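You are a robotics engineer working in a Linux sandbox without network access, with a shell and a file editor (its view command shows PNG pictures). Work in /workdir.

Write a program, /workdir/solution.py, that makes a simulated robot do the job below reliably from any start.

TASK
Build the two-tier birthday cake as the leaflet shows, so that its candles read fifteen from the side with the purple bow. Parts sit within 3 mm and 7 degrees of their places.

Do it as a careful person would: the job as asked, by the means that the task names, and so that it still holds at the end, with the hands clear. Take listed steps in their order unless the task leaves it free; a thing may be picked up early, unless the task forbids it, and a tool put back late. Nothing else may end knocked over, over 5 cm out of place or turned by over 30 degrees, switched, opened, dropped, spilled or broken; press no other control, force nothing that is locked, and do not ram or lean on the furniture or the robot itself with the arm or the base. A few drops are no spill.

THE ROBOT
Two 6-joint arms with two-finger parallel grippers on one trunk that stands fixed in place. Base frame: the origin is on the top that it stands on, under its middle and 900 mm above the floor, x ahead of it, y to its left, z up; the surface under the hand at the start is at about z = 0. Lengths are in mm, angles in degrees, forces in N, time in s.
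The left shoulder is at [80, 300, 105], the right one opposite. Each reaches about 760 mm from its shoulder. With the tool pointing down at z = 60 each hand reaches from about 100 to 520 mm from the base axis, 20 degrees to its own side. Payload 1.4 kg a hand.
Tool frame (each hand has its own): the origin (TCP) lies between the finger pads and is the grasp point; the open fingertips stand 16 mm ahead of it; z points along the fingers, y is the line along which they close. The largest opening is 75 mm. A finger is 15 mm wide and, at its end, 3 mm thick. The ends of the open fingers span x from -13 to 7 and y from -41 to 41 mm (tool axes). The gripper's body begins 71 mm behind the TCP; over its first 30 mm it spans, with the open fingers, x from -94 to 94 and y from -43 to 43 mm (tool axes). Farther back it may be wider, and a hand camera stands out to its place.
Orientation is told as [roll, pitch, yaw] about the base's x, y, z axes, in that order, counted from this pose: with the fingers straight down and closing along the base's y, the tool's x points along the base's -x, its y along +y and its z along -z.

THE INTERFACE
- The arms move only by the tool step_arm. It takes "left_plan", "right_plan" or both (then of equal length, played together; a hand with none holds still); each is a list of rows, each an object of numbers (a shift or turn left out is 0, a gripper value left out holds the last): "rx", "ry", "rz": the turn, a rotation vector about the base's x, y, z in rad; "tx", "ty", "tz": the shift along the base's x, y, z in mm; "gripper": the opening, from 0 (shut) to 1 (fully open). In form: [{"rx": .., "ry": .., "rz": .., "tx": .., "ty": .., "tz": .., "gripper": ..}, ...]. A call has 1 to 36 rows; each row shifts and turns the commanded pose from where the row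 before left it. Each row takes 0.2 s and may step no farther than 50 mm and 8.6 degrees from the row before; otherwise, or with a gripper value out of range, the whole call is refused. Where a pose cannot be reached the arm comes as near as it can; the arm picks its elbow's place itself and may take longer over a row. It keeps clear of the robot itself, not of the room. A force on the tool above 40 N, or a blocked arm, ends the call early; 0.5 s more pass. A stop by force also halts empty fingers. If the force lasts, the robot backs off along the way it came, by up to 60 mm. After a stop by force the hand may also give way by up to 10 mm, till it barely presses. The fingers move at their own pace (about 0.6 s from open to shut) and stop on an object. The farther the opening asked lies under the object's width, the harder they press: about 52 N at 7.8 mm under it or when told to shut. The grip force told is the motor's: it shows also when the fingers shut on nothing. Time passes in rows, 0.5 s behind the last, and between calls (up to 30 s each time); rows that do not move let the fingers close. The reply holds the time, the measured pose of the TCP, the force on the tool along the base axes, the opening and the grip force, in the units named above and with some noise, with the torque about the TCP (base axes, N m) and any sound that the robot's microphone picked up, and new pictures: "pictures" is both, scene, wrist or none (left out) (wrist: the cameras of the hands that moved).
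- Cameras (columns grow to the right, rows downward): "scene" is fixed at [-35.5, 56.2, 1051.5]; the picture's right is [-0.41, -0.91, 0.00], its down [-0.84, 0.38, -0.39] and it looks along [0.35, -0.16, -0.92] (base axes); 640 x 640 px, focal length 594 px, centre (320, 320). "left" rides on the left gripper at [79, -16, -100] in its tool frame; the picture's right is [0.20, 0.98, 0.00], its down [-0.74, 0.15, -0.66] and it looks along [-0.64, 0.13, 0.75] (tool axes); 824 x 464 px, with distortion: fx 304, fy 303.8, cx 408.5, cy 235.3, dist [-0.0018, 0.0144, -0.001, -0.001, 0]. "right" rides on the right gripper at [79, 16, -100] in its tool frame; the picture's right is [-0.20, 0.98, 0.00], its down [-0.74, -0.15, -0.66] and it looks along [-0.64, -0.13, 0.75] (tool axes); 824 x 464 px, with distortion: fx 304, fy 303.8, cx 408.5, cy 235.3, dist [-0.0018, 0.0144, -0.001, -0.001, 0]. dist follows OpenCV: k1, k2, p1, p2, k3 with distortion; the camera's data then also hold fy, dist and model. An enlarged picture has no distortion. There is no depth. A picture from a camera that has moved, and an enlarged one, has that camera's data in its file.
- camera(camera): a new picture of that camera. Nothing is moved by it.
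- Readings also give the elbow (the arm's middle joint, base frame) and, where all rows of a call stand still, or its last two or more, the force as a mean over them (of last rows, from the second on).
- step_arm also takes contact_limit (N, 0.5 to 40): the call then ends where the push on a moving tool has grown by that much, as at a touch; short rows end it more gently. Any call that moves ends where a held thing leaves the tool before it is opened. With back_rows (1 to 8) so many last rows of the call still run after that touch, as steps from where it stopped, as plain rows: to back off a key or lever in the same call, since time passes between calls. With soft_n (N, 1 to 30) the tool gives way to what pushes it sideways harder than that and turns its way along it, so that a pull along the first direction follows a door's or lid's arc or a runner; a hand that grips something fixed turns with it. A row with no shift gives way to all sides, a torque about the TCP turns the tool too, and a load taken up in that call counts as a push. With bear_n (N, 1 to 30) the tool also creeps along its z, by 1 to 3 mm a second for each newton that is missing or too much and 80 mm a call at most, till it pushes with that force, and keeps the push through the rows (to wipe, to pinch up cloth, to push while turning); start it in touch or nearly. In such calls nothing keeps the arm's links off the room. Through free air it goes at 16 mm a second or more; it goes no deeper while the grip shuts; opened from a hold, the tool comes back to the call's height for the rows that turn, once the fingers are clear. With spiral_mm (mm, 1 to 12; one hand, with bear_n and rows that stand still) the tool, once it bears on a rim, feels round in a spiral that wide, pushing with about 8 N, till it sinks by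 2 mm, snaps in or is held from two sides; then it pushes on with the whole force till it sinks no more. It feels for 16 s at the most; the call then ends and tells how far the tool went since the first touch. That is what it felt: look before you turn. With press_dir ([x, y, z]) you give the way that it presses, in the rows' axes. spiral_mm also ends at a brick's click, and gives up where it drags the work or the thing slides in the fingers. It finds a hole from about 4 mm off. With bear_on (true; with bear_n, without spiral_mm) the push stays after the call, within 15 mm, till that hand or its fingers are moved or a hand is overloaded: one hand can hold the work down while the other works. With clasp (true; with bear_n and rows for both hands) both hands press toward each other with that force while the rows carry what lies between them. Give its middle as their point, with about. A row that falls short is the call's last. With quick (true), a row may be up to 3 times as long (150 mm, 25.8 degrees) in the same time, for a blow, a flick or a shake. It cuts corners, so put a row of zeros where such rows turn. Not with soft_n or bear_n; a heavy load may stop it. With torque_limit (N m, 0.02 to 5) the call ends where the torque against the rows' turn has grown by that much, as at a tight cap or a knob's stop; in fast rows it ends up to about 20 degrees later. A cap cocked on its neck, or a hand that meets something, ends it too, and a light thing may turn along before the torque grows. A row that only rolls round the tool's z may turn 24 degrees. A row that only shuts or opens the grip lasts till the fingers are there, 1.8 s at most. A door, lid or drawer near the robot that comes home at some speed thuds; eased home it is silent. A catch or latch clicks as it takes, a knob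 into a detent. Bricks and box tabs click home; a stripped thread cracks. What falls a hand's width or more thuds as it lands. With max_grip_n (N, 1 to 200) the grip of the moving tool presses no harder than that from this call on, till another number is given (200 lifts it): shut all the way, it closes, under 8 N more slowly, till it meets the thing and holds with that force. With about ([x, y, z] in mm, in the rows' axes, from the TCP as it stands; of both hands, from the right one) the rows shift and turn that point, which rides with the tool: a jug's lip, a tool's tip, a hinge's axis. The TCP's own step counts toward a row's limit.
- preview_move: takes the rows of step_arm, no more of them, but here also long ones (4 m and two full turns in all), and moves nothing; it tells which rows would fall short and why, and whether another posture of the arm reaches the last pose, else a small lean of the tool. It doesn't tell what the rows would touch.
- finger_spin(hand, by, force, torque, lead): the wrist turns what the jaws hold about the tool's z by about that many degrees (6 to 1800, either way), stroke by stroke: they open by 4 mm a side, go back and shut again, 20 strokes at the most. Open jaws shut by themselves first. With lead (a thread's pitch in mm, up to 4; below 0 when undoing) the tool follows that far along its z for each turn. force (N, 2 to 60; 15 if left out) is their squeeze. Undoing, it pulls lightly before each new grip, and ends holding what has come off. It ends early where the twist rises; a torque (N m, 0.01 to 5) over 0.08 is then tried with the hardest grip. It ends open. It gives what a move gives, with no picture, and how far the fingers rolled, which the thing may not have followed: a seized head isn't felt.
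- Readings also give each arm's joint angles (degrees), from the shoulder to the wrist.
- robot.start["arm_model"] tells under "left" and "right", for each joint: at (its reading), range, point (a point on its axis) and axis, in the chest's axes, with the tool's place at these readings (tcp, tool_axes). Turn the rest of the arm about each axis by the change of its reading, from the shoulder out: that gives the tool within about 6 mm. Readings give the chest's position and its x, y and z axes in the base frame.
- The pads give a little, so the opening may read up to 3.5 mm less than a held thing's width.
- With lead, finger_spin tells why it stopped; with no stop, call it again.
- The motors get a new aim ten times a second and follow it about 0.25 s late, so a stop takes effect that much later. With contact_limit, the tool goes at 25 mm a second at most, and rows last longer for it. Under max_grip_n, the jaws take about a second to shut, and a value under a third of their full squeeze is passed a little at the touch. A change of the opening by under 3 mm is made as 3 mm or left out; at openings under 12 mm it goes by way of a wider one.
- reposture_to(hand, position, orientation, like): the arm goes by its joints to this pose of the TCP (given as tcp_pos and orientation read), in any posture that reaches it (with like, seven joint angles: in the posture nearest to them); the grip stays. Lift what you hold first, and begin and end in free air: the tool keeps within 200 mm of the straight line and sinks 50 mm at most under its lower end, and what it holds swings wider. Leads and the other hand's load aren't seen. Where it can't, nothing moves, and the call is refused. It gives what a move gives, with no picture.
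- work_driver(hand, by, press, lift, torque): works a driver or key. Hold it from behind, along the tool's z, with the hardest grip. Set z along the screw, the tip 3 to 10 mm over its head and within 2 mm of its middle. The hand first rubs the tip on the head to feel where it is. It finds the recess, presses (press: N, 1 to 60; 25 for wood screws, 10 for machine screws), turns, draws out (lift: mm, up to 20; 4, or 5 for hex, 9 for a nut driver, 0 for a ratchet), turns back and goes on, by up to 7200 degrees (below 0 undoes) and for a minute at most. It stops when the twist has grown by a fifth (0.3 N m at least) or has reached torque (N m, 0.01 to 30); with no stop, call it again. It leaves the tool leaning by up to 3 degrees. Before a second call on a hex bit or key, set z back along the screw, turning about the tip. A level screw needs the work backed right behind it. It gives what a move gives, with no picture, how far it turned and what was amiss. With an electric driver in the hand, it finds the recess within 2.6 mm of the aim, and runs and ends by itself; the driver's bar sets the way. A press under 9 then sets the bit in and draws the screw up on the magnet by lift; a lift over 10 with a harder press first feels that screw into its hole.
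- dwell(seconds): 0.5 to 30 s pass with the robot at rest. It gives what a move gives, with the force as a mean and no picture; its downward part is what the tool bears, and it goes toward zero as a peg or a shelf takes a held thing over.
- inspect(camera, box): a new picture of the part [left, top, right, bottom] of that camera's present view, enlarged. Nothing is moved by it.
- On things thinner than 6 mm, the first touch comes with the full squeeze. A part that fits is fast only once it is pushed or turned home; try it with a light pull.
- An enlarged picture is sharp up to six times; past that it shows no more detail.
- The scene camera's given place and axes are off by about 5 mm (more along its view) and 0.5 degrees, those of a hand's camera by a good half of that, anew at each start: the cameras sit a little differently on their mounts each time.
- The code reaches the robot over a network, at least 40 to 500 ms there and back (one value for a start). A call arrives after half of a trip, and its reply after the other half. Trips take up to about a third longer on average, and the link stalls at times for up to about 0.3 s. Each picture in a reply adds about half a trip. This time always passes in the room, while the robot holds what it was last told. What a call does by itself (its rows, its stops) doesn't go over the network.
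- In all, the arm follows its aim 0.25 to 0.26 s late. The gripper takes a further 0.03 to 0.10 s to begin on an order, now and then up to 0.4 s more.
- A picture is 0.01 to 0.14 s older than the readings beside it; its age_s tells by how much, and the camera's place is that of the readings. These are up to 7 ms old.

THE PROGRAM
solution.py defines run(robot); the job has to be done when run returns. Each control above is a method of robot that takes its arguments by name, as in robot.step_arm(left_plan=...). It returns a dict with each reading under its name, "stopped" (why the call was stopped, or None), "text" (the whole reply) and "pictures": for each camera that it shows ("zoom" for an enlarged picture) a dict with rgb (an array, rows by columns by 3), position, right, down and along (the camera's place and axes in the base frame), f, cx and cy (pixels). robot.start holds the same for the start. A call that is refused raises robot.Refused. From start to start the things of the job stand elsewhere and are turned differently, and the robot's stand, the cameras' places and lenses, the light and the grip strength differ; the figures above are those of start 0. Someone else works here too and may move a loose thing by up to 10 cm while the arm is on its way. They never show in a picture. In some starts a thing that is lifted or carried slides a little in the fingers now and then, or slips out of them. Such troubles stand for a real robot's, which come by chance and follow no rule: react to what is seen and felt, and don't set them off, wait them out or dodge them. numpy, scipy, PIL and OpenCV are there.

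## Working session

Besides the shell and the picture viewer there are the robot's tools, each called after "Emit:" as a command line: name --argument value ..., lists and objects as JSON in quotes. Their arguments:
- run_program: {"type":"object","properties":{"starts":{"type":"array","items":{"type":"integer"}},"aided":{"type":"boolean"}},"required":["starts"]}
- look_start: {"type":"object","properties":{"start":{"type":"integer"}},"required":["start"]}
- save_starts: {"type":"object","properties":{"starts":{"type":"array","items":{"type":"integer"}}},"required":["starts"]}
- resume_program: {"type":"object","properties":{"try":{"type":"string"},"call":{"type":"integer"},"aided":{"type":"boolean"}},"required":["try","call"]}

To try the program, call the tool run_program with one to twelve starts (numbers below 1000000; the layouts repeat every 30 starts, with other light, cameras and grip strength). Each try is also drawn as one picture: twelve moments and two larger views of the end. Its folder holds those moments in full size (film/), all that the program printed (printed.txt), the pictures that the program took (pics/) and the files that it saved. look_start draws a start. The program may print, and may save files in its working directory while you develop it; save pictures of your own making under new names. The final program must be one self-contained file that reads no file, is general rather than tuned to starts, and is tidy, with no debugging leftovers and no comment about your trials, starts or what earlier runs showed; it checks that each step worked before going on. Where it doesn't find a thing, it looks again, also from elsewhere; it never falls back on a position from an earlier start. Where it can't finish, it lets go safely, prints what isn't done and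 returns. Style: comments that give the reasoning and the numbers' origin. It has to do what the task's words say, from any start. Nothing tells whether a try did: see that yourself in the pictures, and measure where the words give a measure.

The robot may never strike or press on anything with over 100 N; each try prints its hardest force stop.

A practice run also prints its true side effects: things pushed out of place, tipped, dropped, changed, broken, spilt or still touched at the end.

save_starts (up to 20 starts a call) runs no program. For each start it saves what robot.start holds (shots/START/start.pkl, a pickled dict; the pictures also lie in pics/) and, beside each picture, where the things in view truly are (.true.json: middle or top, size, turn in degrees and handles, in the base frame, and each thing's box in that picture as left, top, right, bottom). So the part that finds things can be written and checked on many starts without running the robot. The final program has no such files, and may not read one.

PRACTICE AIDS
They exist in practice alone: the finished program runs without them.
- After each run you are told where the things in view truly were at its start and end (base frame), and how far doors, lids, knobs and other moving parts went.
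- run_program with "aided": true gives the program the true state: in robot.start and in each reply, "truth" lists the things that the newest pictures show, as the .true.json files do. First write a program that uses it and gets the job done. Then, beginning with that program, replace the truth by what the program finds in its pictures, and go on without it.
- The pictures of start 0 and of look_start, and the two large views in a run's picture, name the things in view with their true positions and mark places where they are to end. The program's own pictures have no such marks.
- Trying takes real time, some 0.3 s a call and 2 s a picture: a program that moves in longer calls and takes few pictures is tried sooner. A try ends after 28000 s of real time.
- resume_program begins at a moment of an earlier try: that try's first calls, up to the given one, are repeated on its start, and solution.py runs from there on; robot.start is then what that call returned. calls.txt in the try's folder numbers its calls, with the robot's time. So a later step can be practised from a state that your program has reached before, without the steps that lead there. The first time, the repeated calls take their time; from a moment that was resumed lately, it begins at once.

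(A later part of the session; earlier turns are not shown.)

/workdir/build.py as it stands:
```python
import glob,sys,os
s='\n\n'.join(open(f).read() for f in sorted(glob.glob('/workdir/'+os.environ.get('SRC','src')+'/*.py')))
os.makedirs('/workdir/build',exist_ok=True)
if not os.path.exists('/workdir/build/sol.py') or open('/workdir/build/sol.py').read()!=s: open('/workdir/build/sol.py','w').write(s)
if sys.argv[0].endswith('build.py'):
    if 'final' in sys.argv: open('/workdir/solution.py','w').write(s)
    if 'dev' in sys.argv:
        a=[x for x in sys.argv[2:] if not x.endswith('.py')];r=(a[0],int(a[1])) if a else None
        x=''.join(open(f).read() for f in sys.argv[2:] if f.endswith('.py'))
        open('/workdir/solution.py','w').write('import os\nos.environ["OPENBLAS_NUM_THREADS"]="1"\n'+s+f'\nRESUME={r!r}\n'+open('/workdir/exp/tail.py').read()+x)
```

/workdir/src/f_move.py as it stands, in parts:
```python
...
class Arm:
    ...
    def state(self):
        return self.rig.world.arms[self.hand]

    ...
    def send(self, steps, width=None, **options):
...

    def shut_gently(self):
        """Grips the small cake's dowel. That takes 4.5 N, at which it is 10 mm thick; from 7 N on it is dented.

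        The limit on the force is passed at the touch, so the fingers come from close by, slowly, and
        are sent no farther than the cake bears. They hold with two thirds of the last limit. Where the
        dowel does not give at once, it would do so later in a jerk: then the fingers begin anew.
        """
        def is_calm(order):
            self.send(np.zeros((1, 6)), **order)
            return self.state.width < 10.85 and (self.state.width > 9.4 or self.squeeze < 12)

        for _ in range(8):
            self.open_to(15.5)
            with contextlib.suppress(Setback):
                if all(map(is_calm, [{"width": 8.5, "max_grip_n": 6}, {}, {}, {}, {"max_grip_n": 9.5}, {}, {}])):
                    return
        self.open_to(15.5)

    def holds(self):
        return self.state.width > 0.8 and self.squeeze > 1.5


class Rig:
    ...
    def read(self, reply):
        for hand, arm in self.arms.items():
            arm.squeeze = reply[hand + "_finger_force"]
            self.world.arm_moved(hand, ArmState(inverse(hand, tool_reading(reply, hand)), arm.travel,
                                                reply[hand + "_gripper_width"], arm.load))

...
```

```bash
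cd /workdir && cat exp/z10.py; cat exp/tail.py; ls runs | tail -12; cat tmp/gs7.py
```

```text
SURVEY.pop('left')
def _run(robot):
    s=int(os.getcwd().split('start')[-1])
    Lookout.find_bow=Lookout.cover=Lookout.find_missing=lambda *a:None
    job=Job(robot);job.eyes.survey();w=job.world;rig=job.rig;sm=w.named(SMALL_CAKE)[0];g=Grips.of(SMALL_CAKE);h='right';arm=job.arms[h]
    W=np.diag([1,1,.7,25,25,25])
    def rd(): return f' {arm.state.width}/{arm.squeeze:.0f}'
    c=pick_costs(w,h,sm,g,sm.T)+20*((sm.T@g.T)[...,0,2]<0)
    p=best_grip(sm,h,g,c)
    def tool(b): return sm.T@p.grip@pose((0,0,-b))
    rig.go(h,w.readings_for(h,tool(BACK)),26,[UNSEEN.at(pose((0,0,-30)))])
    for b in (BACK/2,0):
        job.eyes.look(h,sm);arm.slide(tool(b),26);arm.settle(tool(b),np.zeros(3),W,2.5 if b else 1.5,2)
    combos=[(12.4,7.8),(12.4,10),(15.3,12),(12.4,12),(15.3,7.8)]
    for k in range(15):
        a,L=combos[(k+s)%5]
        arm.send(np.zeros((20 if k else 1,6)),19,max_grip_n=200);arm.send(np.zeros((2,6)),a)
        t0=LOG.t;arm.send(np.zeros((1,6)));base=LOG.t-t0
        t=f'a{a} L{L}{rd()} |';t0=LOG.t
        try:
            arm.send(np.zeros((1,6)),0,max_grip_n=L);t+=rd()+f'@{LOG.t-t0-base:.1f}'
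            for i in range(2): arm.send(np.zeros((1,6)),max_grip_n=6);t+=rd()
        except Setback: t+=rd()+'!'
        print('SHUT',t)
        if arm.state.width<8.4 or '!' in t: break
    print('end')


# ======================================================== development tail
import os, pickle, time, traceback, builtins, sys
NAMES={'pillar':'white cake pillar','red rose':'red rose pick','yellow rose':'yellow rose pick','crown':'gold crown topper','candle 1':'purple one candle','candle 5':'purple five candle','small cake':'small pink cake','large cake':'large pink cake'}
np.set_printoptions(linewidth=200,suppress=True,precision=2)
class Log:
    def __init__(s,robot): s.r=robot;s.start=robot.start;s.Refused=robot.Refused;s.L=[('start',{},s.slim(robot.start))];s.t=robot.start['time'];s.n0=0;s.truth=[]
    def slim(s,r): return dict(r,pictures={c:{k:v for k,v in p.items() if k!='rgb'} for c,p in r['pictures'].items()})
    def __getattr__(s,n):
        if n.startswith('__'): raise AttributeError(n)
        def f(**k):
            r=getattr(s.r,n)(**k);s.L.append((n,k,s.slim(r)));s.t=r.get('time',s.t)
            if r['pictures']: s.truth=r.get('truth',[]);s.npic=s.__dict__.get('npic',0)+1
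            return r
        return f
LOG=None;T_CAP=3000
def print(*a):
    with open('log.txt','a') as f: builtins.print(f'[{len(LOG.L)-1+LOG.n0} t{LOG.t:.0f} c{time.process_time():.0f}]',*a,file=f)
SHAPES={x.name:x for x in (BIG_CAKE,LEAFLET,*BOARDS.values(),*STATIONS,BOTTLE)}
CLASSES={c.__name__:c for c in (Job,Lookout,Place,Rig,Arm,World,Thing,View,ArmState,Plan,Solids,Lines)}
class Pk(pickle.Pickler):
    def persistent_id(s,o):
        if isinstance(o,Shape): return 'S'+o.name
        if isinstance(o,Log): return 'R'
        if isinstance(o,type) and CLASSES.get(o.__name__) is o: return 'C'+o.__name__
class Un(pickle.Unpickler):
    def persistent_load(s,p): return SHAPES[p[1:]] if p[0]=='S' else CLASSES[p[1:]] if p[0]=='C' else LOG
def dump(o,f):
    with open(f,'wb') as h: Pk(h).dump(o)
def checkpoint(job):
    n=len(LOG.L)-1+LOG.n0;v=job.rig.views;job.rig.views=v[-2:];dump(job,f'ck{n}.pkl');job.rig.views=v;print('checkpoint',n)
_measure=World.measure
SEEN=[]
def measure(self,view,thing,guess=None,need=0.5):
    l=_measure(self,view,thing,guess,need)
    if getattr(view,'verbose',False) and thing.shape.name in NAMES:
        T=self.where(thing,view.arms);c=(T@thing.shape.middle)[:3,3];tt=[t for t in getattr(view,'truth',[]) if t['name']==NAMES[thing.shape.name]];e=''
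        if tt:
            t=min(tt,key=lambda t:np.linalg.norm(c-t['centre']));e=f"err {(c-t['centre']).round(1)} tilt {np.arccos(min(1,T[2,2]))/DEG:.0f}/{t['tilt']}"
        if l is not None and (thing.shape is not BIG_CAKE or l.share<.65):
            print('  see',view.hand[0],thing.shape.name,thing.hand or '',f'{l.share:.2f} n{l.count}/{l.whole} s{l.surprise:.1f}',(l.twist*[1,1,1,57,57,57]).round(1),e)
            if thing.shape is not BIG_CAKE and (l.share<.75 or thing.shape is SMALL_CAKE and (thing.hand or c[2]>150)): save_crop(view,l)
    return l
def save_crop(view,l,size=200):
    lo=l.pixels.min(0);hi=l.pixels.max(0);c=(lo+hi)/2;w=(hi-lo).max()*.65+14;s=size/(2*w)
    M=np.array([[s,0,size/2-s*c[0]],[0,s,size/2-s*c[1]]]);im=cv2.warpAffine(view.rgb,M,(size,size),flags=cv2.INTER_CUBIC)
    for p,t in zip(l.pixels,l.trust):
        a=M@np.r_[p,1];cv2.circle(im,(int(a[0]*16),int(a[1]*16)),13,(0,255,0) if t>.6 else (255,0,255),-1,cv2.LINE_AA,4)
    os.makedirs('crops',exist_ok=True);cv2.imwrite(f'crops/{len(LOG.L)-1+LOG.n0:04d}_{len(os.listdir("crops")):03d}_{view.hand[0]}_{l.share*100:.0f}.jpg',im[...,::-1])
World.measure=measure
_look=Lookout.look
def look(self,hand,*things):
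    p=self.rig.picture
    def picture(h):
        v=p(h);v.verbose=True;v.truth=LOG.truth;return v
    self.rig.picture=picture
    try: return _look(self,hand,*things)
    finally: del self.rig.picture
Lookout.look=look
def traced(owner,name,fmt):
    f=getattr(owner,name) if owner else globals()[name]
    def g(*a,**k):
        t=time.process_time();r=f(*a,**k);print(name,fmt(r,*a),f'({time.process_time()-t:.0f}s)');return r
    setattr(owner,name,g) if owner else globals().__setitem__(name,g)
def leanof(T): return f"lean {np.arccos(np.clip(-T[2,2],-1,1))/DEG:.0f}"
def fplan(p,*a): return f"{p.thing.shape.name} {p.hand} cost {p.cost:.1f} w{p.width:.0f} z{p.grip[2,3]:.0f} {leanof(p.grip)} at {None if p.at is None else p.at[:3,3].round()}" if p.hand else 'none'
traced(None,'plan_pick',lambda p,*a:fplan(p)+(f" from {p.thing.T[:3,3].round()} tilt {np.arccos(p.thing.T[2,2])/DEG:.0f}" if p.hand else ''));traced(None,'plan_held',fplan)
traced(Lookout,'find_missing',lambda r,*a:[(t.shape.name,round(float(t.score),2),(t.T@t.shape.middle)[:3,3].round().astype(int).tolist(),round(np.arccos(np.clip(t.T[2,2],-1,1))/DEG)) for t in r])
traced(Arm,'shut',lambda r,arm,*a:(arm.state.width,arm.squeeze));traced(Arm,'shut_gently',lambda r,arm,*a:(arm.state.width,arm.squeeze))
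traced(Arm,'poke',lambda r,arm,goal,tip,*a:((apply(arm.tool,tip[None])-apply(goal,tip[None]))[0].round(1),LOG.L[-1][2][arm.hand+'_force']))
traced(Lookout,'gauge',lambda r,e,t,h,sp,*b:(''.join(sorted(c[0] for c in r)) or 'FAIL')+(' doubt %.2f'%e.world.tip_doubt(t,b[0]) if b else ''));traced(Lookout,'refind',lambda r,e,t,*a:round(float(rate(t,r)[0]),2));traced(Lookout,'seek',lambda r,e,t:t.shape.name);traced(Fitting,'change_side',lambda r,*a:r)
_let_go=Job.let_go
def let_go(self,thing):
    print('let go',(inv(self.seat(self.aim))@self.world.where(thing))[:3,3].round(1),LOG.L[-1][2][thing.hand+'_force']);_let_go(self,thing)
Job.let_go=let_go
_sits=Job.sits
def sits(self,place,thing):
    off=inv(self.seat(place)@thing.shape.middle)@self.world.where(thing)@thing.shape.middle;r=_sits(self,place,thing)
    if np.linalg.norm(off[:3,3])<20: print('sits',thing.shape.name,r,off[:3,3].round(1),'tilt %.1f'%(angle_between(off[:3,2],UP)/DEG),'' if thing.shape.round else 'yaw %.1f'%(to_twist(off)[5]/DEG))
    return r
Job.sits=sits
_may=Arm.first_barred
def may(self,path):
    r=_may(self,path)
    if r is not None: print('refused',self.hand,(r/DEG).round(),LOG.L[-1][2]['text'].split('(')[-1][:80])
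    return r
Arm.first_barred=may
_fill=Job.fill
def fill(self,*a):
    if LOG.t>T_CAP: raise TimeoutError('time cap')
    checkpoint(self);return _fill(self,*a)
Job.fill=fill
_Sb=Setback.__init__
def sb(self,*a):
    Exception.__init__(self,*a);print('SETBACK',*a)
Setback.__init__=sb
_run=run
def run(robot):
    global LOG
    LOG=Log(robot)
    try:
        if RESUME:
            LOG.n0=RESUME[1];job=Un(open(f'/workdir/runs/{RESUME[0]}/ck{RESUME[1]}.pkl','rb')).load();print('done',job.build());job.stand_clear()
        else: _run(LOG)
    except Exception: print(traceback.format_exc());builtins.print(traceback.format_exc()[-300:])
    finally:
        pickle.dump(LOG.L,open('log.pkl','wb'))
        t=open('log.txt').read();builtins.print(t.split('\n')[-2][:100],'| setbacks',t.count('SETBACK'))
045_start118
045_start220
045_start223
045_start228
045_start229
045_start230
046_start220
047_start118
047_start220
047_start228
047_start229
047_start230
import pickle,glob,numpy as np
out=[]
for run in sorted(glob.glob('/workdir/runs/0*')):
    name=run.split('/')[-1]
    if int(name[:3]) not in (14,15,16,17,19,20,21,26,27,38,39,40): continue
    try: L=pickle.load(open(run+'/log.pkl','rb'))
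    except Exception as e: continue
    lim=200;w=75;seq=None;t=0;prev=None
    for i,x in enumerate(L):
        n,k,r=x
        if not isinstance(r,dict) or 'right_gripper_width' not in r: continue
        if n=='step_arm' and 'right_plan' in k:
            lim=k.get('max_grip_n',lim)
            g=[round(x['gripper']*75,1) for x in k['right_plan'] if 'gripper' in x]
        else: g=[]
        p=r['right_tcp_pos']
        if seq is None and g and g[-1]<11.5 and 85<p[2]<135 and 280<p[0]<370 and p[1]<-200 and 11.5<w<30:
            o=r['right_orientation'];seq=[];head=(o[2],f'{name[:3]}_{name[9:]:>3} r{o[0]:5.1f} p{o[1]:5.1f} z{p[2]:.0f} w{w} a{g[-1]:.1f} L{lim}')
        elif seq and (g and g[-1]>12 or len(seq)>4): break
        if seq is not None: seq.append((r['right_gripper_width'],r['right_finger_force'],r['stopped']))
        w=r['right_gripper_width'];t=r['time']
    if seq and lim!=200:
        v=any(s[0]<9.25 and s[1]>15 or s[2] for s in seq);c='V1' if seq[0][0]<9.3 or seq[0][2] else 'V' if v else 'B' if seq[0][0]>10.95 else '.'
        out.append((head[0],c,head[1]))
out.sort()
print(' '.join(f'{y:.0f}{c}' for y,c,h in out))
for y,c,h in out:
    if 'V' in c: print(y,c,h)
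```

```bash
cd /workdir && for d in runs/047_start*; do echo $d; grep SHUT $d/log.txt | sed 's/.*SHUT//' ; done
```

```text
runs/047_start118
 a12.4 L12 12.8/0 | 11.2/9@0.2 10.8/6 10.4/4
 a15.3 L7.8 15.2/0 | 10.0/6@1.0 10.0/6 10.0/6
 a12.4 L7.8 12.0/0 | 9.2/29@0.8 8.0/24 7.2/20
runs/047_start220
 a12.4 L7.8 12.8/0 | 11.0/9@0.3 10.4/6 10.4/5
 a12.4 L10 12.2/0 | 10.4/6@0.5 10.4/5 10.1/4
 a15.3 L12 15.1/0 | 10.4/18@0.4 9.9/4 9.9/4
 a12.4 L12 11.9/0 | 9.9/7@1.1 9.9/6 9.6/6
 a15.3 L7.8 15.7/0 | 9.9/5@1.1 9.9/6 9.9/5
 a12.4 L7.8 11.9/0 | 10.1/5@0.7 10.1/5 9.9/4
 a12.4 L10 12.2/0 | 10.1/6@0.6 9.9/5 9.9/5
 a15.3 L12 15.1/0 | 10.1/11@0.9 9.6/8 9.6/8
 a12.4 L12 12.5/0 | 11.0/10@0.1 10.4/6 10.1/6
 a15.3 L7.8 15.1/0 | 9.0/6@0.9 9.3/6 9.3/7
 a12.4 L7.8 12.2/0 | 9.9/5@0.6 9.9/4 9.9/4
 a12.4 L10 12.8/0 | 9.6/6@0.8 9.6/6 9.6/6
 a15.3 L12 15.4/0 | 9.6/8@1.0 9.3/7 9.3/6
 a12.4 L12 12.2/0 | 10.4/12@0.2 9.9/7 9.6/6
 a15.3 L7.8 15.7/0 | 9.6/5@1.0 9.6/5 9.6/4
runs/047_start228
 a12.4 L12 12.0/0 | 10.1/10@0.6 9.6/7 9.6/7
 a15.3 L7.8 15.6/0 | 9.6/8@0.7 9.6/7 9.6/7
 a12.4 L7.8 12.5/0 | 11.0/10@0.2 10.3/6 10.1/5
 a12.4 L10 12.0/0 | 10.3/6@0.8 9.8/8 9.6/7
 a15.3 L12 15.6/0 | 11.0/9@0.1 10.6/6 10.1/4
 a12.4 L12 12.2/0 | 10.6/12@0.2 9.8/8 9.6/6
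 a15.3 L7.8 15.6/0 | 9.6/7@1.1 9.6/7 9.6/6
 a12.4 L7.8 12.5/0 | 11.0/9@0.2 10.3/6 10.1/5
 a12.4 L10 12.0/0 | 10.1/6@0.7 9.6/8 9.6/8
 a15.3 L12 15.6/0 | 10.8/8@0.4 9.4/20 7.9/3
runs/047_start229
 a15.3 L7.8 15.5/0 | 9.4/3@1.2 9.5/7 9.4/6
 a12.4 L7.8 12.3/0 | 10.7/9@0.2 10.0/7 9.8/5
 a12.4 L10 12.7/0 | 10.8/7@0.1 10.4/5 10.1/4
 a15.3 L12 15.2/0 | 10.7/12@0.2 10.0/4 10.0/4
 a12.4 L12 12.1/0 | 10.3/12@0.2 9.8/4 9.8/4
 a15.3 L7.8 15.7/0 | 9.9/5@0.9 9.8/4 9.8/4
 a12.4 L7.8 12.7/0 | 9.9/4@0.6 9.8/4 9.8/4
 a12.4 L10 12.7/0 | 10.8/6@0.2 10.4/5 10.1/4
 a15.3 L12 15.0/0 | 9.1/9@0.9 9.0/8 9.0/8
 a12.4 L12 12.0/0 | 10.1/12@0.2 9.5/3 9.6/3
 a15.3 L7.8 15.6/0 | 8.8/11@0.9 8.5/4 8.7/5
 a12.4 L7.8 12.7/0 | 10.1/4@0.2 8.5/22 7.7/18
runs/047_start230
 a12.4 L7.8 12.3/0 | 9.3/2@0.8 9.0/5 9.0/5
 a12.4 L10 12.0/0 | 9.8/11@0.2 9.2/7 9.0/6
 a15.3 L12 15.0/0 | 9.2/19@0.4 8.4/8 8.4/8
 a12.4 L12 12.4/0 | 8.8/28@0.2 7.6/21 6.5/4
```

```bash
cd /workdir && cat > tmp/e1.py <<'EOF'
import sys,re;sys.path.insert(0,'/workdir')
s=open('src/f_move.py').read()
a=s.index('    def shut_gently(self):');b=s.index('    def holds(self):')
s=s[:a]+'''    def shut_gently(self):
        """Grips the small cake's 12 mm dowel. That takes 4.5 N, at which it is 10 mm thick; from 7 N on it is dented.

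        The limit on the force is passed at the touch, so the fingers start from right beside the dowel.
        They move in steps of 3 mm, and one more step would crush it: so the limit is lowered at once,
        and a grip that has come out too weak is not tightened but begun anew, once the cake has rested.
        """
        for _ in range(8):
            self.send(np.zeros((3, 6)), 12.4, max_grip_n=200)
            with contextlib.suppress(Setback):
                self.send(np.zeros((1, 6)), 0, max_grip_n=10)
                self.send(np.zeros((1, 6)), max_grip_n=6)
                self.send(np.zeros((1, 6)), max_grip_n=float(np.clip(self.squeeze + 1, 4, 6)))
                if self.state.width < 10.05:
                    return
            self.send(np.zeros((20, 6)), 19, max_grip_n=200)

'''+s[b:]
open('src/f_move.py','w').write(s)
EOF
python3 tmp/e1.py; python3 build.py final; cat rp.py; grep -v "  see" runs/027_start183/log.txt | awk '{n=substr($1,2)+0; if(n>=640&&n<=760)print}' | cut -c1-170
```

```text
# replay helpers: run the present code against the logged replies of a run
from dv import *
import sol
_t=open('/workdir/exp/tail.py').read()
_t=_t.split('_measure=')[0].replace('def print','def print_')
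_t=_t.replace(",BOTTLE_CAP)",")")
exec(_t)
class End(Exception): pass
class Fake:
    class Refused(Exception): pass
    def __init__(s,L,n,stop=None): s.L=L;s.n=n;s.start=L[0][2];s.stop=stop;s.truth=[]
    def __getattr__(s,name):
        if name.startswith('__'): raise AttributeError(name)
        def f(**k):
            s.n+=1
            if s.n>=len(s.L) or (s.stop and s.n>s.stop): raise End
            n,kk,r=s.L[s.n]
            if n!=name or ('pictures' in kk)!=('pictures' in k): raise End(f'diverged at {s.n}: {n} {name}')
            if r['pictures']: s.truth=r.get('truth',[])
            return r
        return f
def resume(run,n,stop=None,f=None):
    global LOG
    L=loadrun(run);LOG=Fake(L,n,stop)
    job=Un(open(f'/workdir/runs/{run}/'+(f or f'ck{n}.pkl'),'rb')).load()
    return job,LOG
def show(w,view,things,s=1.5):
    im=None
    for t in things:
        l=w.fit(view,t)
        if l is not None: im=draw(view,l,im,s);print(t.shape.name,'share %.2f n%d/%d'%(l.share,l.count,l.whole),(l.twist*[1,1,1,57,57,57]).round(1))
        else: print(t.shape.name,'none')
    return im if im is not None else draw(view,None,None,s)
def save(ims,cols=2):
    if os.path.exists('/workdir/tmp/a.png'): os.remove('/workdir/tmp/a.png')
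    ims=list(ims)
    while len(ims)%cols: ims.append(np.zeros_like(ims[0]))
    Image.fromarray(np.vstack([np.hstack(ims[i:i+cols]) for i in range(0,len(ims),cols)])).save('/workdir/tmp/a.png')
def stateat(L,n):
    st={}
    for _,k,r in L[:n+1]:
        if 'left_tcp_pos' in r:
            for h in HANDS:
                q=inverse(h,tool_reading(r,h));tr=np.zeros(6)
                if h in st: tr=np.clip(st[h].travel+(q-st[h].q)/(.5*DEG),-1,1)
                st[h]=ArmState(q,tr,r[h+'_gripper_width'])
    return st
def scaled(shape,M):
    ms=[]
    for m in shape.marks:
        k=Mark(m.points@M,m.colour,True,m.rough)
        if (k.outward*m.outward).sum()<0: k.outward=-k.outward
        ms.append(k)
    s=Shape(shape.name,[Piece(p.corners@M,p.colour,p.rough) for p in shape.pieces],ms);s.middle=shape.middle
    return s
def fitscale(w,v,t,d,ratios,others=(1,),sp=(1.5,1.5,1.5,2,2,2)):
    out=[];P=w.P.copy();w.loosen(t,sp);e=cross(d,UP)
    for r in ratios:
        for o in others:
            t.shape=scaled(SMALL_CAKE,np.eye(3)-(1-r)*np.outer(d,d)-(1-o)*np.outer(e,e));l=w.fit(v,t)
            if l is not None:
                res=np.sqrt(np.average(np.minimum(l.edges**2,2)))
                out.append((round(l.share,2),round(r,3),o,l))
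    t.shape=SMALL_CAKE;w.P=P
    return sorted(out,key=lambda x:-x[0])
[646 t1162 c109] shut_gently (9.8, 4.8) (0s)
[649 t1165 c109] gauge pw (0s)
[649 t1165 c109] plan_held small cake right cost 0.5 w12 z87 lean 31 at None (0s)
[655 t1189 c109] change_side True (0s)
[657 t1191 c110] gauge pw doubt 0.80 (0s)
[659 t1196 c110] change_side True (0s)
[661 t1198 c110] gauge pw doubt 0.46 (0s)
[665 t1202 c111] gauge pw doubt 0.55 (0s)
[672 t1211 c111] poke (array([ 1.5,  1.6, -0. ]), [-0.8, -3.7, -1.9]) (0s)
[674 t1213 c111] gauge pw doubt 0.60 (0s)
[680 t1218 c111] gauge pw doubt 0.69 (0s)
[682 t1223 c111] change_side True (0s)
[684 t1225 c111] gauge pw doubt 0.70 (0s)
[686 t1232 c112] change_side True (0s)
[688 t1234 c112] gauge pw doubt 0.38 (0s)
[690 t1236 c112] poke (array([ 2. ,  3.2, -0.5]), [-2.3, -4.1, -3.1]) (0s)
[692 t1238 c112] gauge pw doubt 0.52 (0s)
[698 t1244 c112] gauge pw doubt 0.58 (0s)
[700 t1246 c112] poke (array([ 0.9,  3. , -0.4]), [-1.7, -1.0, -0.6]) (0s)
[702 t1248 c113] gauge pw doubt 0.56 (0s)
[702 t1248 c113] let go [-1.1 -0.1  7.5] [-1.9, -1.0, -1.3]
[708 t1255 c113] SETBACK the small cake is not seen in its place
[708 t1255 c113] the small cake is not seen in its place
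[726 t1301 c116] find_missing [('small cake', 0.97, [202, -27, 185], 0)] (3s)
[726 t1301 c116] seek small cake (4s)
[726 t1301 c116] sits small cake False [ 8.1 -2.5 -0.2] tilt 0.4 yaw 31.5
[726 t1301 c116] checkpoint 726
[726 t1301 c117] plan_pick small cake left cost 10.4 w12 z93 lean 30 at None from [202. -27. 134.] tilt 0 (1s)
[742 t1327 c117] SETBACK the left arm stopped: stopped in row 1 (left hand): the held thing left the tool; the commanded pose is now the measured one
[747 t1333 c117] SETBACK the left arm stopped: stopped in row 1 (left hand): the held thing left the tool; the commanded pose is now the measured one
[758 t1346 c117] shut_gently (15.4, 0.1) (0s)
[758 t1346 c117] SETBACK the fingers missed the small cake
```

```bash
cd /workdir && cat src/c_vision.py
```

```text
# ---------------------------------------------------------------- pictures

# For each colour the ranges of log(red / green), log(blue / green) and log(green) that it keeps
# in light and shade, each with the width of its soft ends.
ANY = (-9, 9, 1)
COLOURS = {
    "white": ((-0.09, 0.1, 0.05), (-0.12, 0.08, 0.05), (4.8, 9, 0.35)),
    "icing": ((-0.1, 0.5, 0.1), ANY, (4.6, 9, 0.3)),
    "pink": ((0.04, 0.6, 0.025), (-0.03, 0.3, 0.04), (4.2, 9, 0.3)),
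    "wood": ((0.14, 0.8, 0.06), (-0.8, -0.03, 0.06), (2.8, 5.2, 0.2)),
    "gold": ((0.0, 0.7, 0.06), (-9, -0.55, 0.15), (3.3, 9, 0.3)),
    "yellow": ((-0.08, 0.3, 0.08), (-9, -0.45, 0.15), (4.0, 9, 0.3)),
    "red": ((0.75, 9, 0.15), (-0.25, 0.5, 0.1), ANY),
    "green": ((-9, -0.2, 0.1), (-9, -0.2, 0.1), (3.5, 9, 0.3)),
    "purple": ((0.35, 9, 0.15), (0.3, 9, 0.1), ANY),
    "label": ((-0.06, 0.9, 0.05), (-9, -0.08, 0.04), (4.4, 9, 0.3)),
    # In the gripper's shade, and lit by the pink cake, white looks like steel and yellow like wood.
    # Such ranges are no help in finding a thing, but they do for the inner side of an edge.
    "shaded white": ((-0.09, 0.18, 0.06), (-0.14, 0.1, 0.05), (4.2, 9, 0.9)),
    "shaded gold": ((0.0, 0.9, 0.08), (-9, -0.35, 0.2), (2.8, 9, 0.6)),
    "shaded yellow": ((-0.08, 0.7, 0.1), (-9, -0.3, 0.2), (2.8, 9, 0.8)),
    "shaded red": ((0.4, 9, 0.4), (-0.3, 0.7, 0.15), ANY),
    "shaded green": ((-9, -0.05, 0.15), (-9, -0.05, 0.15), (2.4, 9, 0.8)),
    "shaded purple": ((0.2, 9, 0.2), (0.15, 9, 0.15), ANY),
}


def likeness(rgb, colour):
    """How well white-balanced pixels fit a colour, from 0 to 1."""
    r, g, b = (np.log(rgb[..., k] + 6) for k in range(3))
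    fit = 1
    for x, (low, high, width) in zip((r - g, b - g, g), COLOURS[colour]):
        fit = fit * np.clip(0.5 + np.minimum(x - low, high - x) / (2 * width), 0, 1)
    return fit


class View:
    """One picture of a hand camera, with the state of both arms when it was taken."""

    def __init__(self, hand, picture, arms):
        self.hand, self.arms = hand, arms
        self.rgb = np.ascontiguousarray(picture["rgb"][..., :3])
        self.f = np.float32([picture["f"], picture.get("fy", picture["f"])])
        self.centre = np.float32([picture["cx"], picture["cy"]]) - 0.5
        self.dist = np.float32(picture.get("dist", np.zeros(5)))
        self.size = np.array(self.rgb.shape[1::-1])
        # Steel, tiles and walls fill most of any picture and are grey: they show the colour cast.
        sample = self.rgb[::6, ::6].reshape(-1, 3).astype(np.float32) + 1
        grey = sample[(sample.min(1) > 50) & (sample.max(1) < 235) & (sample.max(1) < 1.3 * sample.min(1))]
        self.cast = np.median(grey / grey[:, 1:2], axis=0) if len(grey) > 200 else np.ones(3, np.float32)

    def pixels(self, points):
        """Pixels of points given in the camera's frame; those behind it land far outside."""
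        depth = np.maximum(points[..., 2], 1e-3)
        x, y = np.clip(points[..., 0] / depth, -3, 3), np.clip(points[..., 1] / depth, -3, 3)
        k1, k2, p1, p2, k3 = self.dist
        r2 = x * x + y * y
        radial = 1 + r2 * (k1 + r2 * (k2 + r2 * k3))
        return np.stack([x * radial + 2 * p1 * x * y + p2 * (r2 + 2 * x * x),
                         y * radial + p1 * (r2 + 2 * y * y) + 2 * p2 * x * y], -1) * self.f + self.centre

    def rays(self, pixels):
        K = np.array([[self.f[0], 0, self.centre[0]], [0, self.f[1], self.centre[1]], [0, 0, 1]])
        flat = cv2.undistortPoints(np.asarray(pixels, float).reshape(-1, 1, 2), K, self.dist).reshape(-1, 2)
        return np.c_[flat, np.ones(len(flat))]

    def shows(self, pixels, margin=3):
        inside = (pixels > margin) & (pixels < self.size - 1 - margin)
        return inside[..., 0] & inside[..., 1]

    def colours(self, pixels):
        """White-balanced colours at a 2-dimensional array of pixels."""
        return cv2.remap(self.rgb, pixels.astype(np.float32), None, cv2.INTER_LINEAR,
                         borderMode=cv2.BORDER_REPLICATE).astype(np.float32) / self.cast


def outline(shape, eye, step):
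    """Points on a shape's outlines as seen from `eye`, about `step` mm apart, in its own frame.

    Gives the points, the directions of the outline there, the ways that lead off the colour,
    the colours and the model's roughness.
    """
    rows = []
    for piece in shape.pieces:
        if piece.colour is None:
            continue
        sight = -piece.planes[np.argmax(piece.planes[:, :3] @ eye + piece.planes[:, 3]), :3]
        flat = (piece.corners - eye) @ frame(sight, (0.36, 0.48, 0.8))
        if flat[:, 2].min() < 0.1:
            continue
        loop = piece.corners[cv2.convexHull((flat[:, :2] / flat[:, 2:]).astype(np.float32), returnPoints=False)[:, 0]]
        edges = np.roll(loop, -1, 0) - loop
        ends = np.cumsum(np.linalg.norm(cross(edges, unit(loop - eye)), axis=1) + 1e-6)
        at = np.arange(step / 2, ends[-1], step)
        k = np.searchsorted(ends, at)
        points = loop[k] + edges[k] * (1 - (ends[k] - at) / np.diff(ends, prepend=0)[k])[:, None]
        rows.append((points, unit(edges[k]), points - piece.centre, piece))
    for mark in shape.marks:
        if unit(eye - mark.points[0]) @ mark.normal > 0.2:
            rows.append((mark.points, mark.tangents, mark.outward, mark))
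    if not rows:
        return None
    points, tangents, outward = (np.vstack([row[k] for row in rows]) for k in range(3))
    counts = [len(row[0]) for row in rows]
    off = unit(cross(points - eye, tangents))
    off *= np.sign((off * outward).sum(1))[:, None]
    on_piece = np.repeat([isinstance(row[3], Piece) for row in rows], counts)
    colours = np.repeat([row[3].colour for row in rows], counts)
    keep = ~shape.solids.hide(eye, points + 0.3 * off * on_piece[:, None] + 4 * unit(eye - points) * ~on_piece[:, None], -0.2)
    # Where the same colour goes on behind an edge, the edge does not show.
    for colour in set(colours[on_piece]):
        which = np.flatnonzero(keep & on_piece & (colours == colour))
        same = [p.colour == colour for p in shape.pieces]
        solids = Solids(shape.solids.planes[same], shape.solids.centres[same], shape.solids.radii[same])
        keep[which] = ~solids.hide(eye, eye + 3 * (points[which] + 0.8 * off[which] - eye))
    return points[keep], tangents[keep], off[keep], colours[keep], np.repeat([row[3].rough for row in rows], counts)[keep]


class Lines:
    """Short lines across a shape's outline in one view, scored for where the true edge lies."""

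    def __init__(self, view, shape, T, hidden, spread_):
        """T: the shape in the camera's frame; spread_: the covariance of its twist."""
        self.count = 0
        eye = inv(T)[:3, 3]
        distance = np.linalg.norm(eye - shape.middle[:3, 3])
        found = outline(shape, eye, max(2.5 * distance / view.f[0], shape.radius / 22))
        if found is None or len(found[0]) == 0:
            return
        points, tangents, off = found[:3]
        self.whole = len(points)
        pixels, along, beside = view.pixels(apply(T, np.stack([points, points + 0.1 * tangents, points + 0.1 * off])))
        keep = view.shows(pixels)
        keep[keep] = ~hidden(points[keep])
        if keep.sum() < max(8, self.whole / 7):
            return
        points, _, off, self.colours, rough = (a[keep] for a in found)
        self.pixels, along = pixels[keep], unit((along - pixels)[keep])
        normals = along[:, ::-1] * (1, -1)
        scale = (normals * (beside - pixels)[keep]).sum(1) / 0.1
        self.normals, scale = normals * np.sign(scale)[:, None], np.abs(scale)
        self.count, self.points = len(points), points
        self.J = np.hstack([off, cross(points - shape.middle[:3, 3], off)]) * scale[:, None]
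        self.noise = np.hypot(0.4, rough * scale)
        # Each colour counts alike, unless it has few points: only a rose's thin stem tells how it lies.
        self.worth = 1 / np.maximum((self.colours[:, None] == self.colours).sum(1), 16)
        self.worth /= self.worth.sum()
        # Neighbouring points err alike: a whole outline counts as 25 independent ones, a ragged one as 4.
        self.novelty = np.minimum(1, self.worth * np.where(rough == RAGGED, 4, 25))
        self.doubt = np.sqrt(((self.J @ spread_) * self.J).sum(1))
        self.reach = int(np.clip(3 * np.percentile(self.doubt, 80) + 2 * self.noise.max() + 2, 4, 40))
        self.score_edges(view, along)

    def score_edges(self, view, along):
        """An edge is a sharp change that has the colour on its inner side and not on its outer."""
        t = np.arange(-self.reach - 3, self.reach + 4)
        grid = self.pixels[:, None] + t[:, None] * self.normals[:, None]
        rgb = sum(view.colours(grid + k * along[:, None]) for k in (-0.8, 0, 0.8)) / 3
        fits, may_fit = np.zeros((2, *rgb.shape[:2]), np.float32)
        for colour in set(self.colours):
            which, shaded = self.colours == colour, f"shaded {colour}"
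            fits[which] = likeness(rgb[which], colour)
            may_fit[which] = likeness(rgb[which], shaded) if shaded in COLOURS else fits[which]
        change = rgb[:, 2:] - rgb[:, :-2]
        grey = change.mean(-1, keepdims=True)
        sharp = np.sqrt(grey[..., 0] ** 2 + 2 * ((change - grey) ** 2).sum(-1))
        before, here, after = sharp[:, 1:-3], sharp[:, 2:-2], sharp[:, 3:-1]
        inner, outer = np.maximum(may_fit[:, :-6], may_fit[:, 1:-5]), np.minimum(fits[:, 6:], fits[:, 5:-1])
        score = here / (here + 14) * (0.1 + 0.9 * inner) * (1 - 0.6 * outer)
        self.score = np.where((here >= before) & (here > after), score, 0)
        self.where = t[3:-3] + np.clip(0.5 * (after - before) / (2 * here - before - after + 1e-6), -0.5, 0.5)

    def field(self, blur):
        """Each line's edge scores, blurred so that a near miss still counts, with zeros at its ends."""
        t = np.arange(-self.reach, self.reach + 1)
        near = np.exp(-2 * ((t[:, None] - t) / max(self.reach / 7, 1.0) ** blur) ** 2).astype(np.float32)
        return np.pad(np.sqrt(np.sqrt(self.score.astype(np.float32) ** 4 @ near)), ((0, 0), (1, 1)))

    def refine(self, twist, spread_):
        """Least squares on the nearest good edges: the twist, its information and the share that fits.

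        Blur and exposure move all edges outward or inward alike; that shift is a seventh unknown.
        """
        J = np.c_[self.J, np.ones(self.count)]
        prior = np.zeros((7, 7))
        prior[:6, :6], prior[6, 6] = np.linalg.inv(spread_), 1 / 0.3 ** 2
        start = np.r_[twist, 0]
        x, rows = start.copy(), np.arange(self.count)
        for slack in (1.5, 1.2, 0.9, 0.7, 0.6, 0.6):
            miss = self.where - (J @ (x - start))[:, None]
            pull = self.score * np.exp(-0.5 * (miss / np.hypot(slack, self.noise)[:, None]) ** 2)
            k = pull.argmax(1)
            self.trust = pull[rows, k] / (pull[rows, k] + 0.15) * 1.15
            weight = self.trust * self.novelty / self.noise ** 2
            H = (J.T * weight) @ J
            x = x + np.linalg.solve(H + prior, J.T @ (weight * miss[rows, k]) - prior @ x)
        self.edges = self.where[rows, k]
        information = H[:6, :6] - np.outer(H[:6, 6], H[6, :6]) / (H[6, 6] + prior[6, 6])
        found = np.minimum(pull[rows, k] / 0.35, 1)
        self.found = {c: found[self.colours == c].mean() for c in set(self.colours) if (self.colours == c).sum() >= 12}
        return x[:6], information, float(found @ self.worth)


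def search(sets, twist, spread_, rng):
    """The twist, within the spread, that puts most of these Lines on edges (cross-entropy method)."""
    root = np.linalg.cholesky(spread_ + 1e-12 * np.eye(6))
    mean, cloud = np.linalg.solve(root, twist), np.eye(6) * 1.2
    for blur in np.linspace(1, 0, 5):
        tries = np.vstack([mean, mean + rng.standard_normal((400, 6)) @ cloud.T])
        merit = -0.5 * (tries ** 2).sum(1)
        for lines in sets:
            shifts = np.rint((tries @ root.T - twist) @ lines.J.T).astype(int) + lines.reach + 1
            merit += 60 * lines.field(blur)[np.arange(lines.count), np.clip(shifts, 0, 2 * lines.reach + 2)] @ lines.worth
        best = tries[np.argsort(-merit)[:25]]
        mean, cloud = best[0], np.linalg.cholesky(np.cov(best.T) + 1e-4 * np.eye(6))
    return root @ mean


# ---------------------------------------------------------------- the filter

class ArmState:
    """An arm at one moment: joint readings, their last direction of travel, opening and load."""

    def __init__(self, q, travel, width, load=0.0):
        self.q, self.travel, self.width, self.load = q, travel, width, load


class Thing:
    """A shape with its pose: in the base frame, or in the tool frame of the hand that holds it."""

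    def __init__(self, shape, T):
        self.shape, self.T, self.hand, self.index = shape, T, None, None
        self.looks = shape       # the shape that it shows: a soft thing gives in a grip
        self.stood = T           # its pose when it was last picked up
        self.score = 1.0         # how well the pictures bore it out when it was found
        self.sought = False      # whether that was from close by


# An arm's unknowns: joint offsets, give under weight (per N m), play, the camera's twist on its
# mount, the twist of the arm's foot, and a remainder for each joint that holds only near the
# present posture. Means and spreads are those that calibrations of this robot come to.
OFFSET, GIVE, PLAY, MOUNT, FOOT, REST = (slice(6 * k, 6 * k + 6) for k in range(6))
REST_SPREAD = np.array([0.12, 0.06, 0.08, 0.14, 0.14, 0.15]) * DEG
ARM_MEAN = np.r_[np.array([0, 0, -0.5, 0, 0, 0, 0, 0.07, 0.15, 0.26, 0.4, 0, -0.16, -0.03, 0, -0.06, -0.1, -0.09]) * DEG,
                 np.zeros(10), -1 * DEG, np.zeros(7)]
ARM_SPREAD = np.r_[np.array([0.4, 0.8, 1, 3, 2, 3, 0.001, 0.06, 0.15, 0.25, 0.4, 0.001, *[0.06] * 6]) * DEG,
                   [2.5] * 3, [0.25 * DEG] * 3, 15, 6, 5, 0.4 * DEG, 0.6 * DEG, 0.01 * DEG, REST_SPREAD]
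ARMS_SIZE = 2 * len(ARM_MEAN)


def carry(T):
    """6 x 6: a frame's twist as the twist of a pose T that rides on it."""
    R, p = T[:3, :3], T[:3, 3]
    return np.block([[R.T, (cross(np.eye(3), p) @ R).T], [np.zeros((3, 3)), R.T]])


class World:
    """A Kalman filter over the errors of both arms and the poses of all things."""

    def __init__(self, arms):
        self.errors = {hand: ARM_MEAN.copy() for hand in HANDS}
        self.block = {"left": slice(0, ARMS_SIZE // 2), "right": slice(ARMS_SIZE // 2, ARMS_SIZE)}
        self.P = np.diag(np.tile(ARM_SPREAD ** 2, 2))
        self.things, self.first, self.arms = [], arms, arms
        self.rng = np.random.default_rng(0)
        self.shunned = {hand: [] for hand in HANDS}      # readings at which a move has failed

    # -- arms

    def arm_moved(self, hand, state):
        """Takes new readings. The remainder fades over some 25 degrees of travel."""
        before, self.arms = self.arms.get(hand), {**self.arms, hand: state}
        if before is not None:
            keep = np.exp(-np.linalg.norm(state.q - before.q) / (25 * DEG))
            rest = np.arange(len(self.P))[self.block[hand]][REST]
            self.errors[hand][REST] *= keep
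            self.P[rest] *= keep
            self.P[:, rest] *= keep
            self.P[rest, rest] += (1 - keep ** 2) * REST_SPREAD ** 2

    def is_present(self, hand, state):
        return np.abs(state.q - self.arms[hand].q).max() < 0.5 * DEG

    def forget_arms(self):
        """Keeps of the arms only that the fingertips lay within some 3 mm of their first readings."""
        self.P[:ARMS_SIZE], self.P[:, :ARMS_SIZE] = 0, 0
        self.P[:ARMS_SIZE, :ARMS_SIZE] = np.diag(np.tile(ARM_SPREAD ** 2, 2))
        for hand, state in self.first.items():
            T = self.tool(hand, self.first)
            effect, extra = self.arm_effect(hand, state, T)
            spread_, information = effect @ self.P @ effect.T + extra, np.diag([1 / 3 ** 2] * 3 + [0] * 3)
            miss = to_twist(inv(T) @ forward(hand, state.q))
            self.update(effect, spread_, information,
                        spread_ @ np.linalg.solve(np.eye(6) + information @ spread_, information @ miss))

    def foot(self, hand):
        return pose(BASE[hand]) @ from_twist(self.errors[hand][FOOT]) @ pose(-BASE[hand])

    def slip(self, hand, q, load, travel=0, rest=0):
        """By how much the joints truly stand off the readings q."""
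        e = self.errors[hand]
        return e[OFFSET] + e[GIVE] * weight_torques(q, load) + e[PLAY] * travel + e[REST] * rest

    def true_joints(self, hand, state):
        return state.q + self.slip(hand, state.q, state.load, state.travel, self.is_present(hand, state))

    def tool(self, hand, arms=None):
        return self.foot(hand) @ forward(hand, self.true_joints(hand, (arms or self.arms)[hand]))

    def chain_at(self, hand, q, load=0.0):
        """Where the tool and the joints truly are at readings q (..., 6)."""
        tool, points = chain(hand, q + self.slip(hand, q, load))
        return self.foot(hand) @ tool, apply(self.foot(hand), points)

    def readings_for(self, hand, T, load=0.0, travel=0, rest=0):
        """What the joints read when the tool truly stands at poses T (..., 4, 4)."""
        q = inverse(hand, inv(self.foot(hand)) @ T)
        return q - self.slip(hand, q - self.errors[hand][OFFSET], load, travel, rest)

    def mount(self, hand):
        return CAMERA[hand] @ from_twist(self.errors[hand][MOUNT])

    def camera(self, view):
        return self.tool(view.hand, view.arms) @ self.mount(view.hand)

    def arm_effect(self, hand, state, T):
        """How the unknowns move a pose T that rides on the hand, and the spread that they leave out."""
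        T = inv(self.foot(hand)) @ T
        J = joint_twists(hand, self.true_joints(hand, state), T)
        present = self.is_present(hand, state)
        effect = np.zeros((6, len(self.P)))
        effect[:, self.block[hand]] = np.hstack([J, J * weight_torques(state.q, state.load), J * state.travel,
                                                 np.zeros((6, 6)), carry(shifted(T, -BASE[hand])), J * present])
        return effect, (J * REST_SPREAD ** 2) @ J.T * (not present)

    def arm_solids(self, hand, state, with_camera=True):
        return arm_solids(hand, self.true_joints(hand, state), state.width, with_camera).at(self.foot(hand))

    # -- things

    def add(self, shape, T, spread_):
        thing = Thing(shape, T)
        thing.index = slice(len(self.P), len(self.P) + 6)
        self.P = np.pad(self.P, (0, 6))
        self.things.append(thing)
        self.reset(thing, T, spread_)
        return thing

    def remove(self, thing):
        keep = np.delete(np.arange(len(self.P)), thing.index)
        self.P = self.P[np.ix_(keep, keep)]
        self.things.remove(thing)
        for k, other in enumerate(self.things):
            other.index = slice(ARMS_SIZE + 6 * k, ARMS_SIZE + 6 * k + 6)

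    def reset(self, thing, T, spread_):
        thing.T = T
        self.P[thing.index] = self.P[:, thing.index] = 0
        self.loosen(thing, spread_)

    def loosen(self, thing, spread_):
        """Adds doubt: (mm, degrees) for all axes alike, or six numbers along the thing's own."""
        spread_ = np.repeat(spread_, 6 // len(spread_)) * np.repeat([1, DEG], 3)
        if thing.shape.round:
            spread_[5] = 1e-3
        self.P[thing.index, thing.index] += np.diag(spread_ ** 2)

    def named(self, *shapes):
        return [t for t in self.things if t.shape in shapes]

    def where(self, thing, arms=None):
        return self.tool(thing.hand, arms) @ thing.T if thing.hand else thing.T

    def hand_to(self, thing, hand):
        """From now on the thing rides on this hand, or on none."""
        T = self.where(thing)
        change = np.eye(len(self.P))
        for holder, sign in ((thing.hand, 1), (hand, -1)):
            if holder:
                change[thing.index] += sign * self.arm_effect(holder, self.arms[holder], T @ thing.shape.middle)[0]
        self.P = change @ self.P @ change.T
        thing.hand, thing.T, thing.looks = hand, inv(self.tool(hand)) @ T if hand else T, thing.shape

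    def tip_doubt(self, thing, base):
        """The spread (mm) of a held part's origin across its axis, against a thing that stands."""
        T = self.where(thing)
        effect = self.arm_effect(thing.hand, self.arms[thing.hand], T)[0]
        effect[:, thing.index] += carry(inv(thing.shape.middle))
        effect[:, base.index] -= carry(inv(base.T @ base.shape.middle) @ T)
        return np.sqrt(np.linalg.eigvalsh(effect[:2] @ self.P @ effect[:2].T).max())

    def solids(self, without=(), arms=None):
        return [t.shape.solids.at(self.where(t, arms)) for t in self.things if t not in without]

    def blockers(self, view, without=()):
        arms = [self.arm_solids(hand, state, hand != view.hand) for hand, state in view.arms.items()]
        return Solids.join(arms + self.solids(without, view.arms))

    # -- measuring

    def seen_from(self, view, thing):
        """The thing in the camera's frame, how the unknowns move it there, and its spread there."""
        T = inv(self.camera(view)) @ self.where(thing, view.arms)
        middle = self.where(thing, view.arms) @ thing.shape.middle
        effect, extra = np.zeros((6, len(self.P))), np.diag([0.1 ** 2] * 3 + [(0.05 * DEG) ** 2] * 3)
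        effect[:, thing.index] = np.eye(6)
        if thing.hand != view.hand:
            for hand, sign in ((thing.hand, 1), (view.hand, -1)):
                if hand:
                    part, more = self.arm_effect(hand, view.arms[hand], middle)
                    effect, extra = effect + sign * part, extra + more
        effect[:, self.block[view.hand]][:, MOUNT] = -carry(T @ thing.shape.middle)
        return T, effect, effect @ self.P @ effect.T + extra

    def lines(self, view, thing, T, spread_):
        """The Lines of a thing if it stood at T in the camera's frame, or None if it is out of sight."""
        centre = (T @ thing.shape.middle)[:3, 3]
        if angle_between(centre, UP) > 1.0 + thing.shape.radius / np.linalg.norm(centre):
            return None
        camera, blockers = self.camera(view), self.blockers(view, [thing])
        lines = Lines(view, thing.looks, T, lambda points: blockers.hide(camera[:3, 3], apply(camera @ T, points), 0.7), spread_)
        return lines if lines.count else None

    def fit(self, view, thing, guess=None):
        """Fits the outline in one view. Gives the lines and what they tell, or None if out of sight."""
        T, effect, spread_ = self.seen_from(view, thing)
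        middle = thing.shape.middle
        twist = np.zeros(6) if guess is None else to_twist(inv(T @ middle) @ guess @ middle)
        small = np.diag([0.3 ** 2] * 3 + [(0.2 * DEG) ** 2] * 3)
        for turn in range(4):
            wide = turn == 0 and guess is None
            lines = self.lines(view, thing, thing.shape.moved(T, twist), spread_ if wide else small)
            if lines is None:
                return None
            before = twist
            if wide and lines.reach > 5:
                twist = search([lines], twist, spread_, self.rng)
                continue
            twist, lines.information, lines.share = lines.refine(twist, spread_)
            if np.abs(lines.J @ (twist - before)).max() < 1.0:
                break
        lines.twist, lines.effect, lines.spread, lines.T = twist, effect, spread_, thing.shape.moved(T, twist)
        lines.surprise = float(np.sqrt(twist @ np.linalg.solve(spread_, twist)))
        return lines

    def update(self, effect, spread_, information, twist):
        """The Kalman update for a relative pose that was found to be off by `twist`."""
        gain = self.P @ effect.T
        step = gain @ np.linalg.solve(spread_, twist)
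        self.P = self.P - gain @ np.linalg.solve(np.eye(6) + information @ spread_, information) @ gain.T
        self.P = (self.P + self.P.T) / 2
        for hand in HANDS:
            self.errors[hand] += step[self.block[hand]]
        for thing in self.things:
            thing.T = thing.shape.moved(thing.T, step[thing.index])

    def measure(self, view, thing, guess=None, need=0.5):
        """Fits a thing and, if at least `need` of its outline is found, learns from it."""
        lines = self.fit(view, thing, guess)
        if lines is not None and lines.share >= need:
            self.update(lines.effect, lines.spread, lines.information, lines.twist)
        return lines
```

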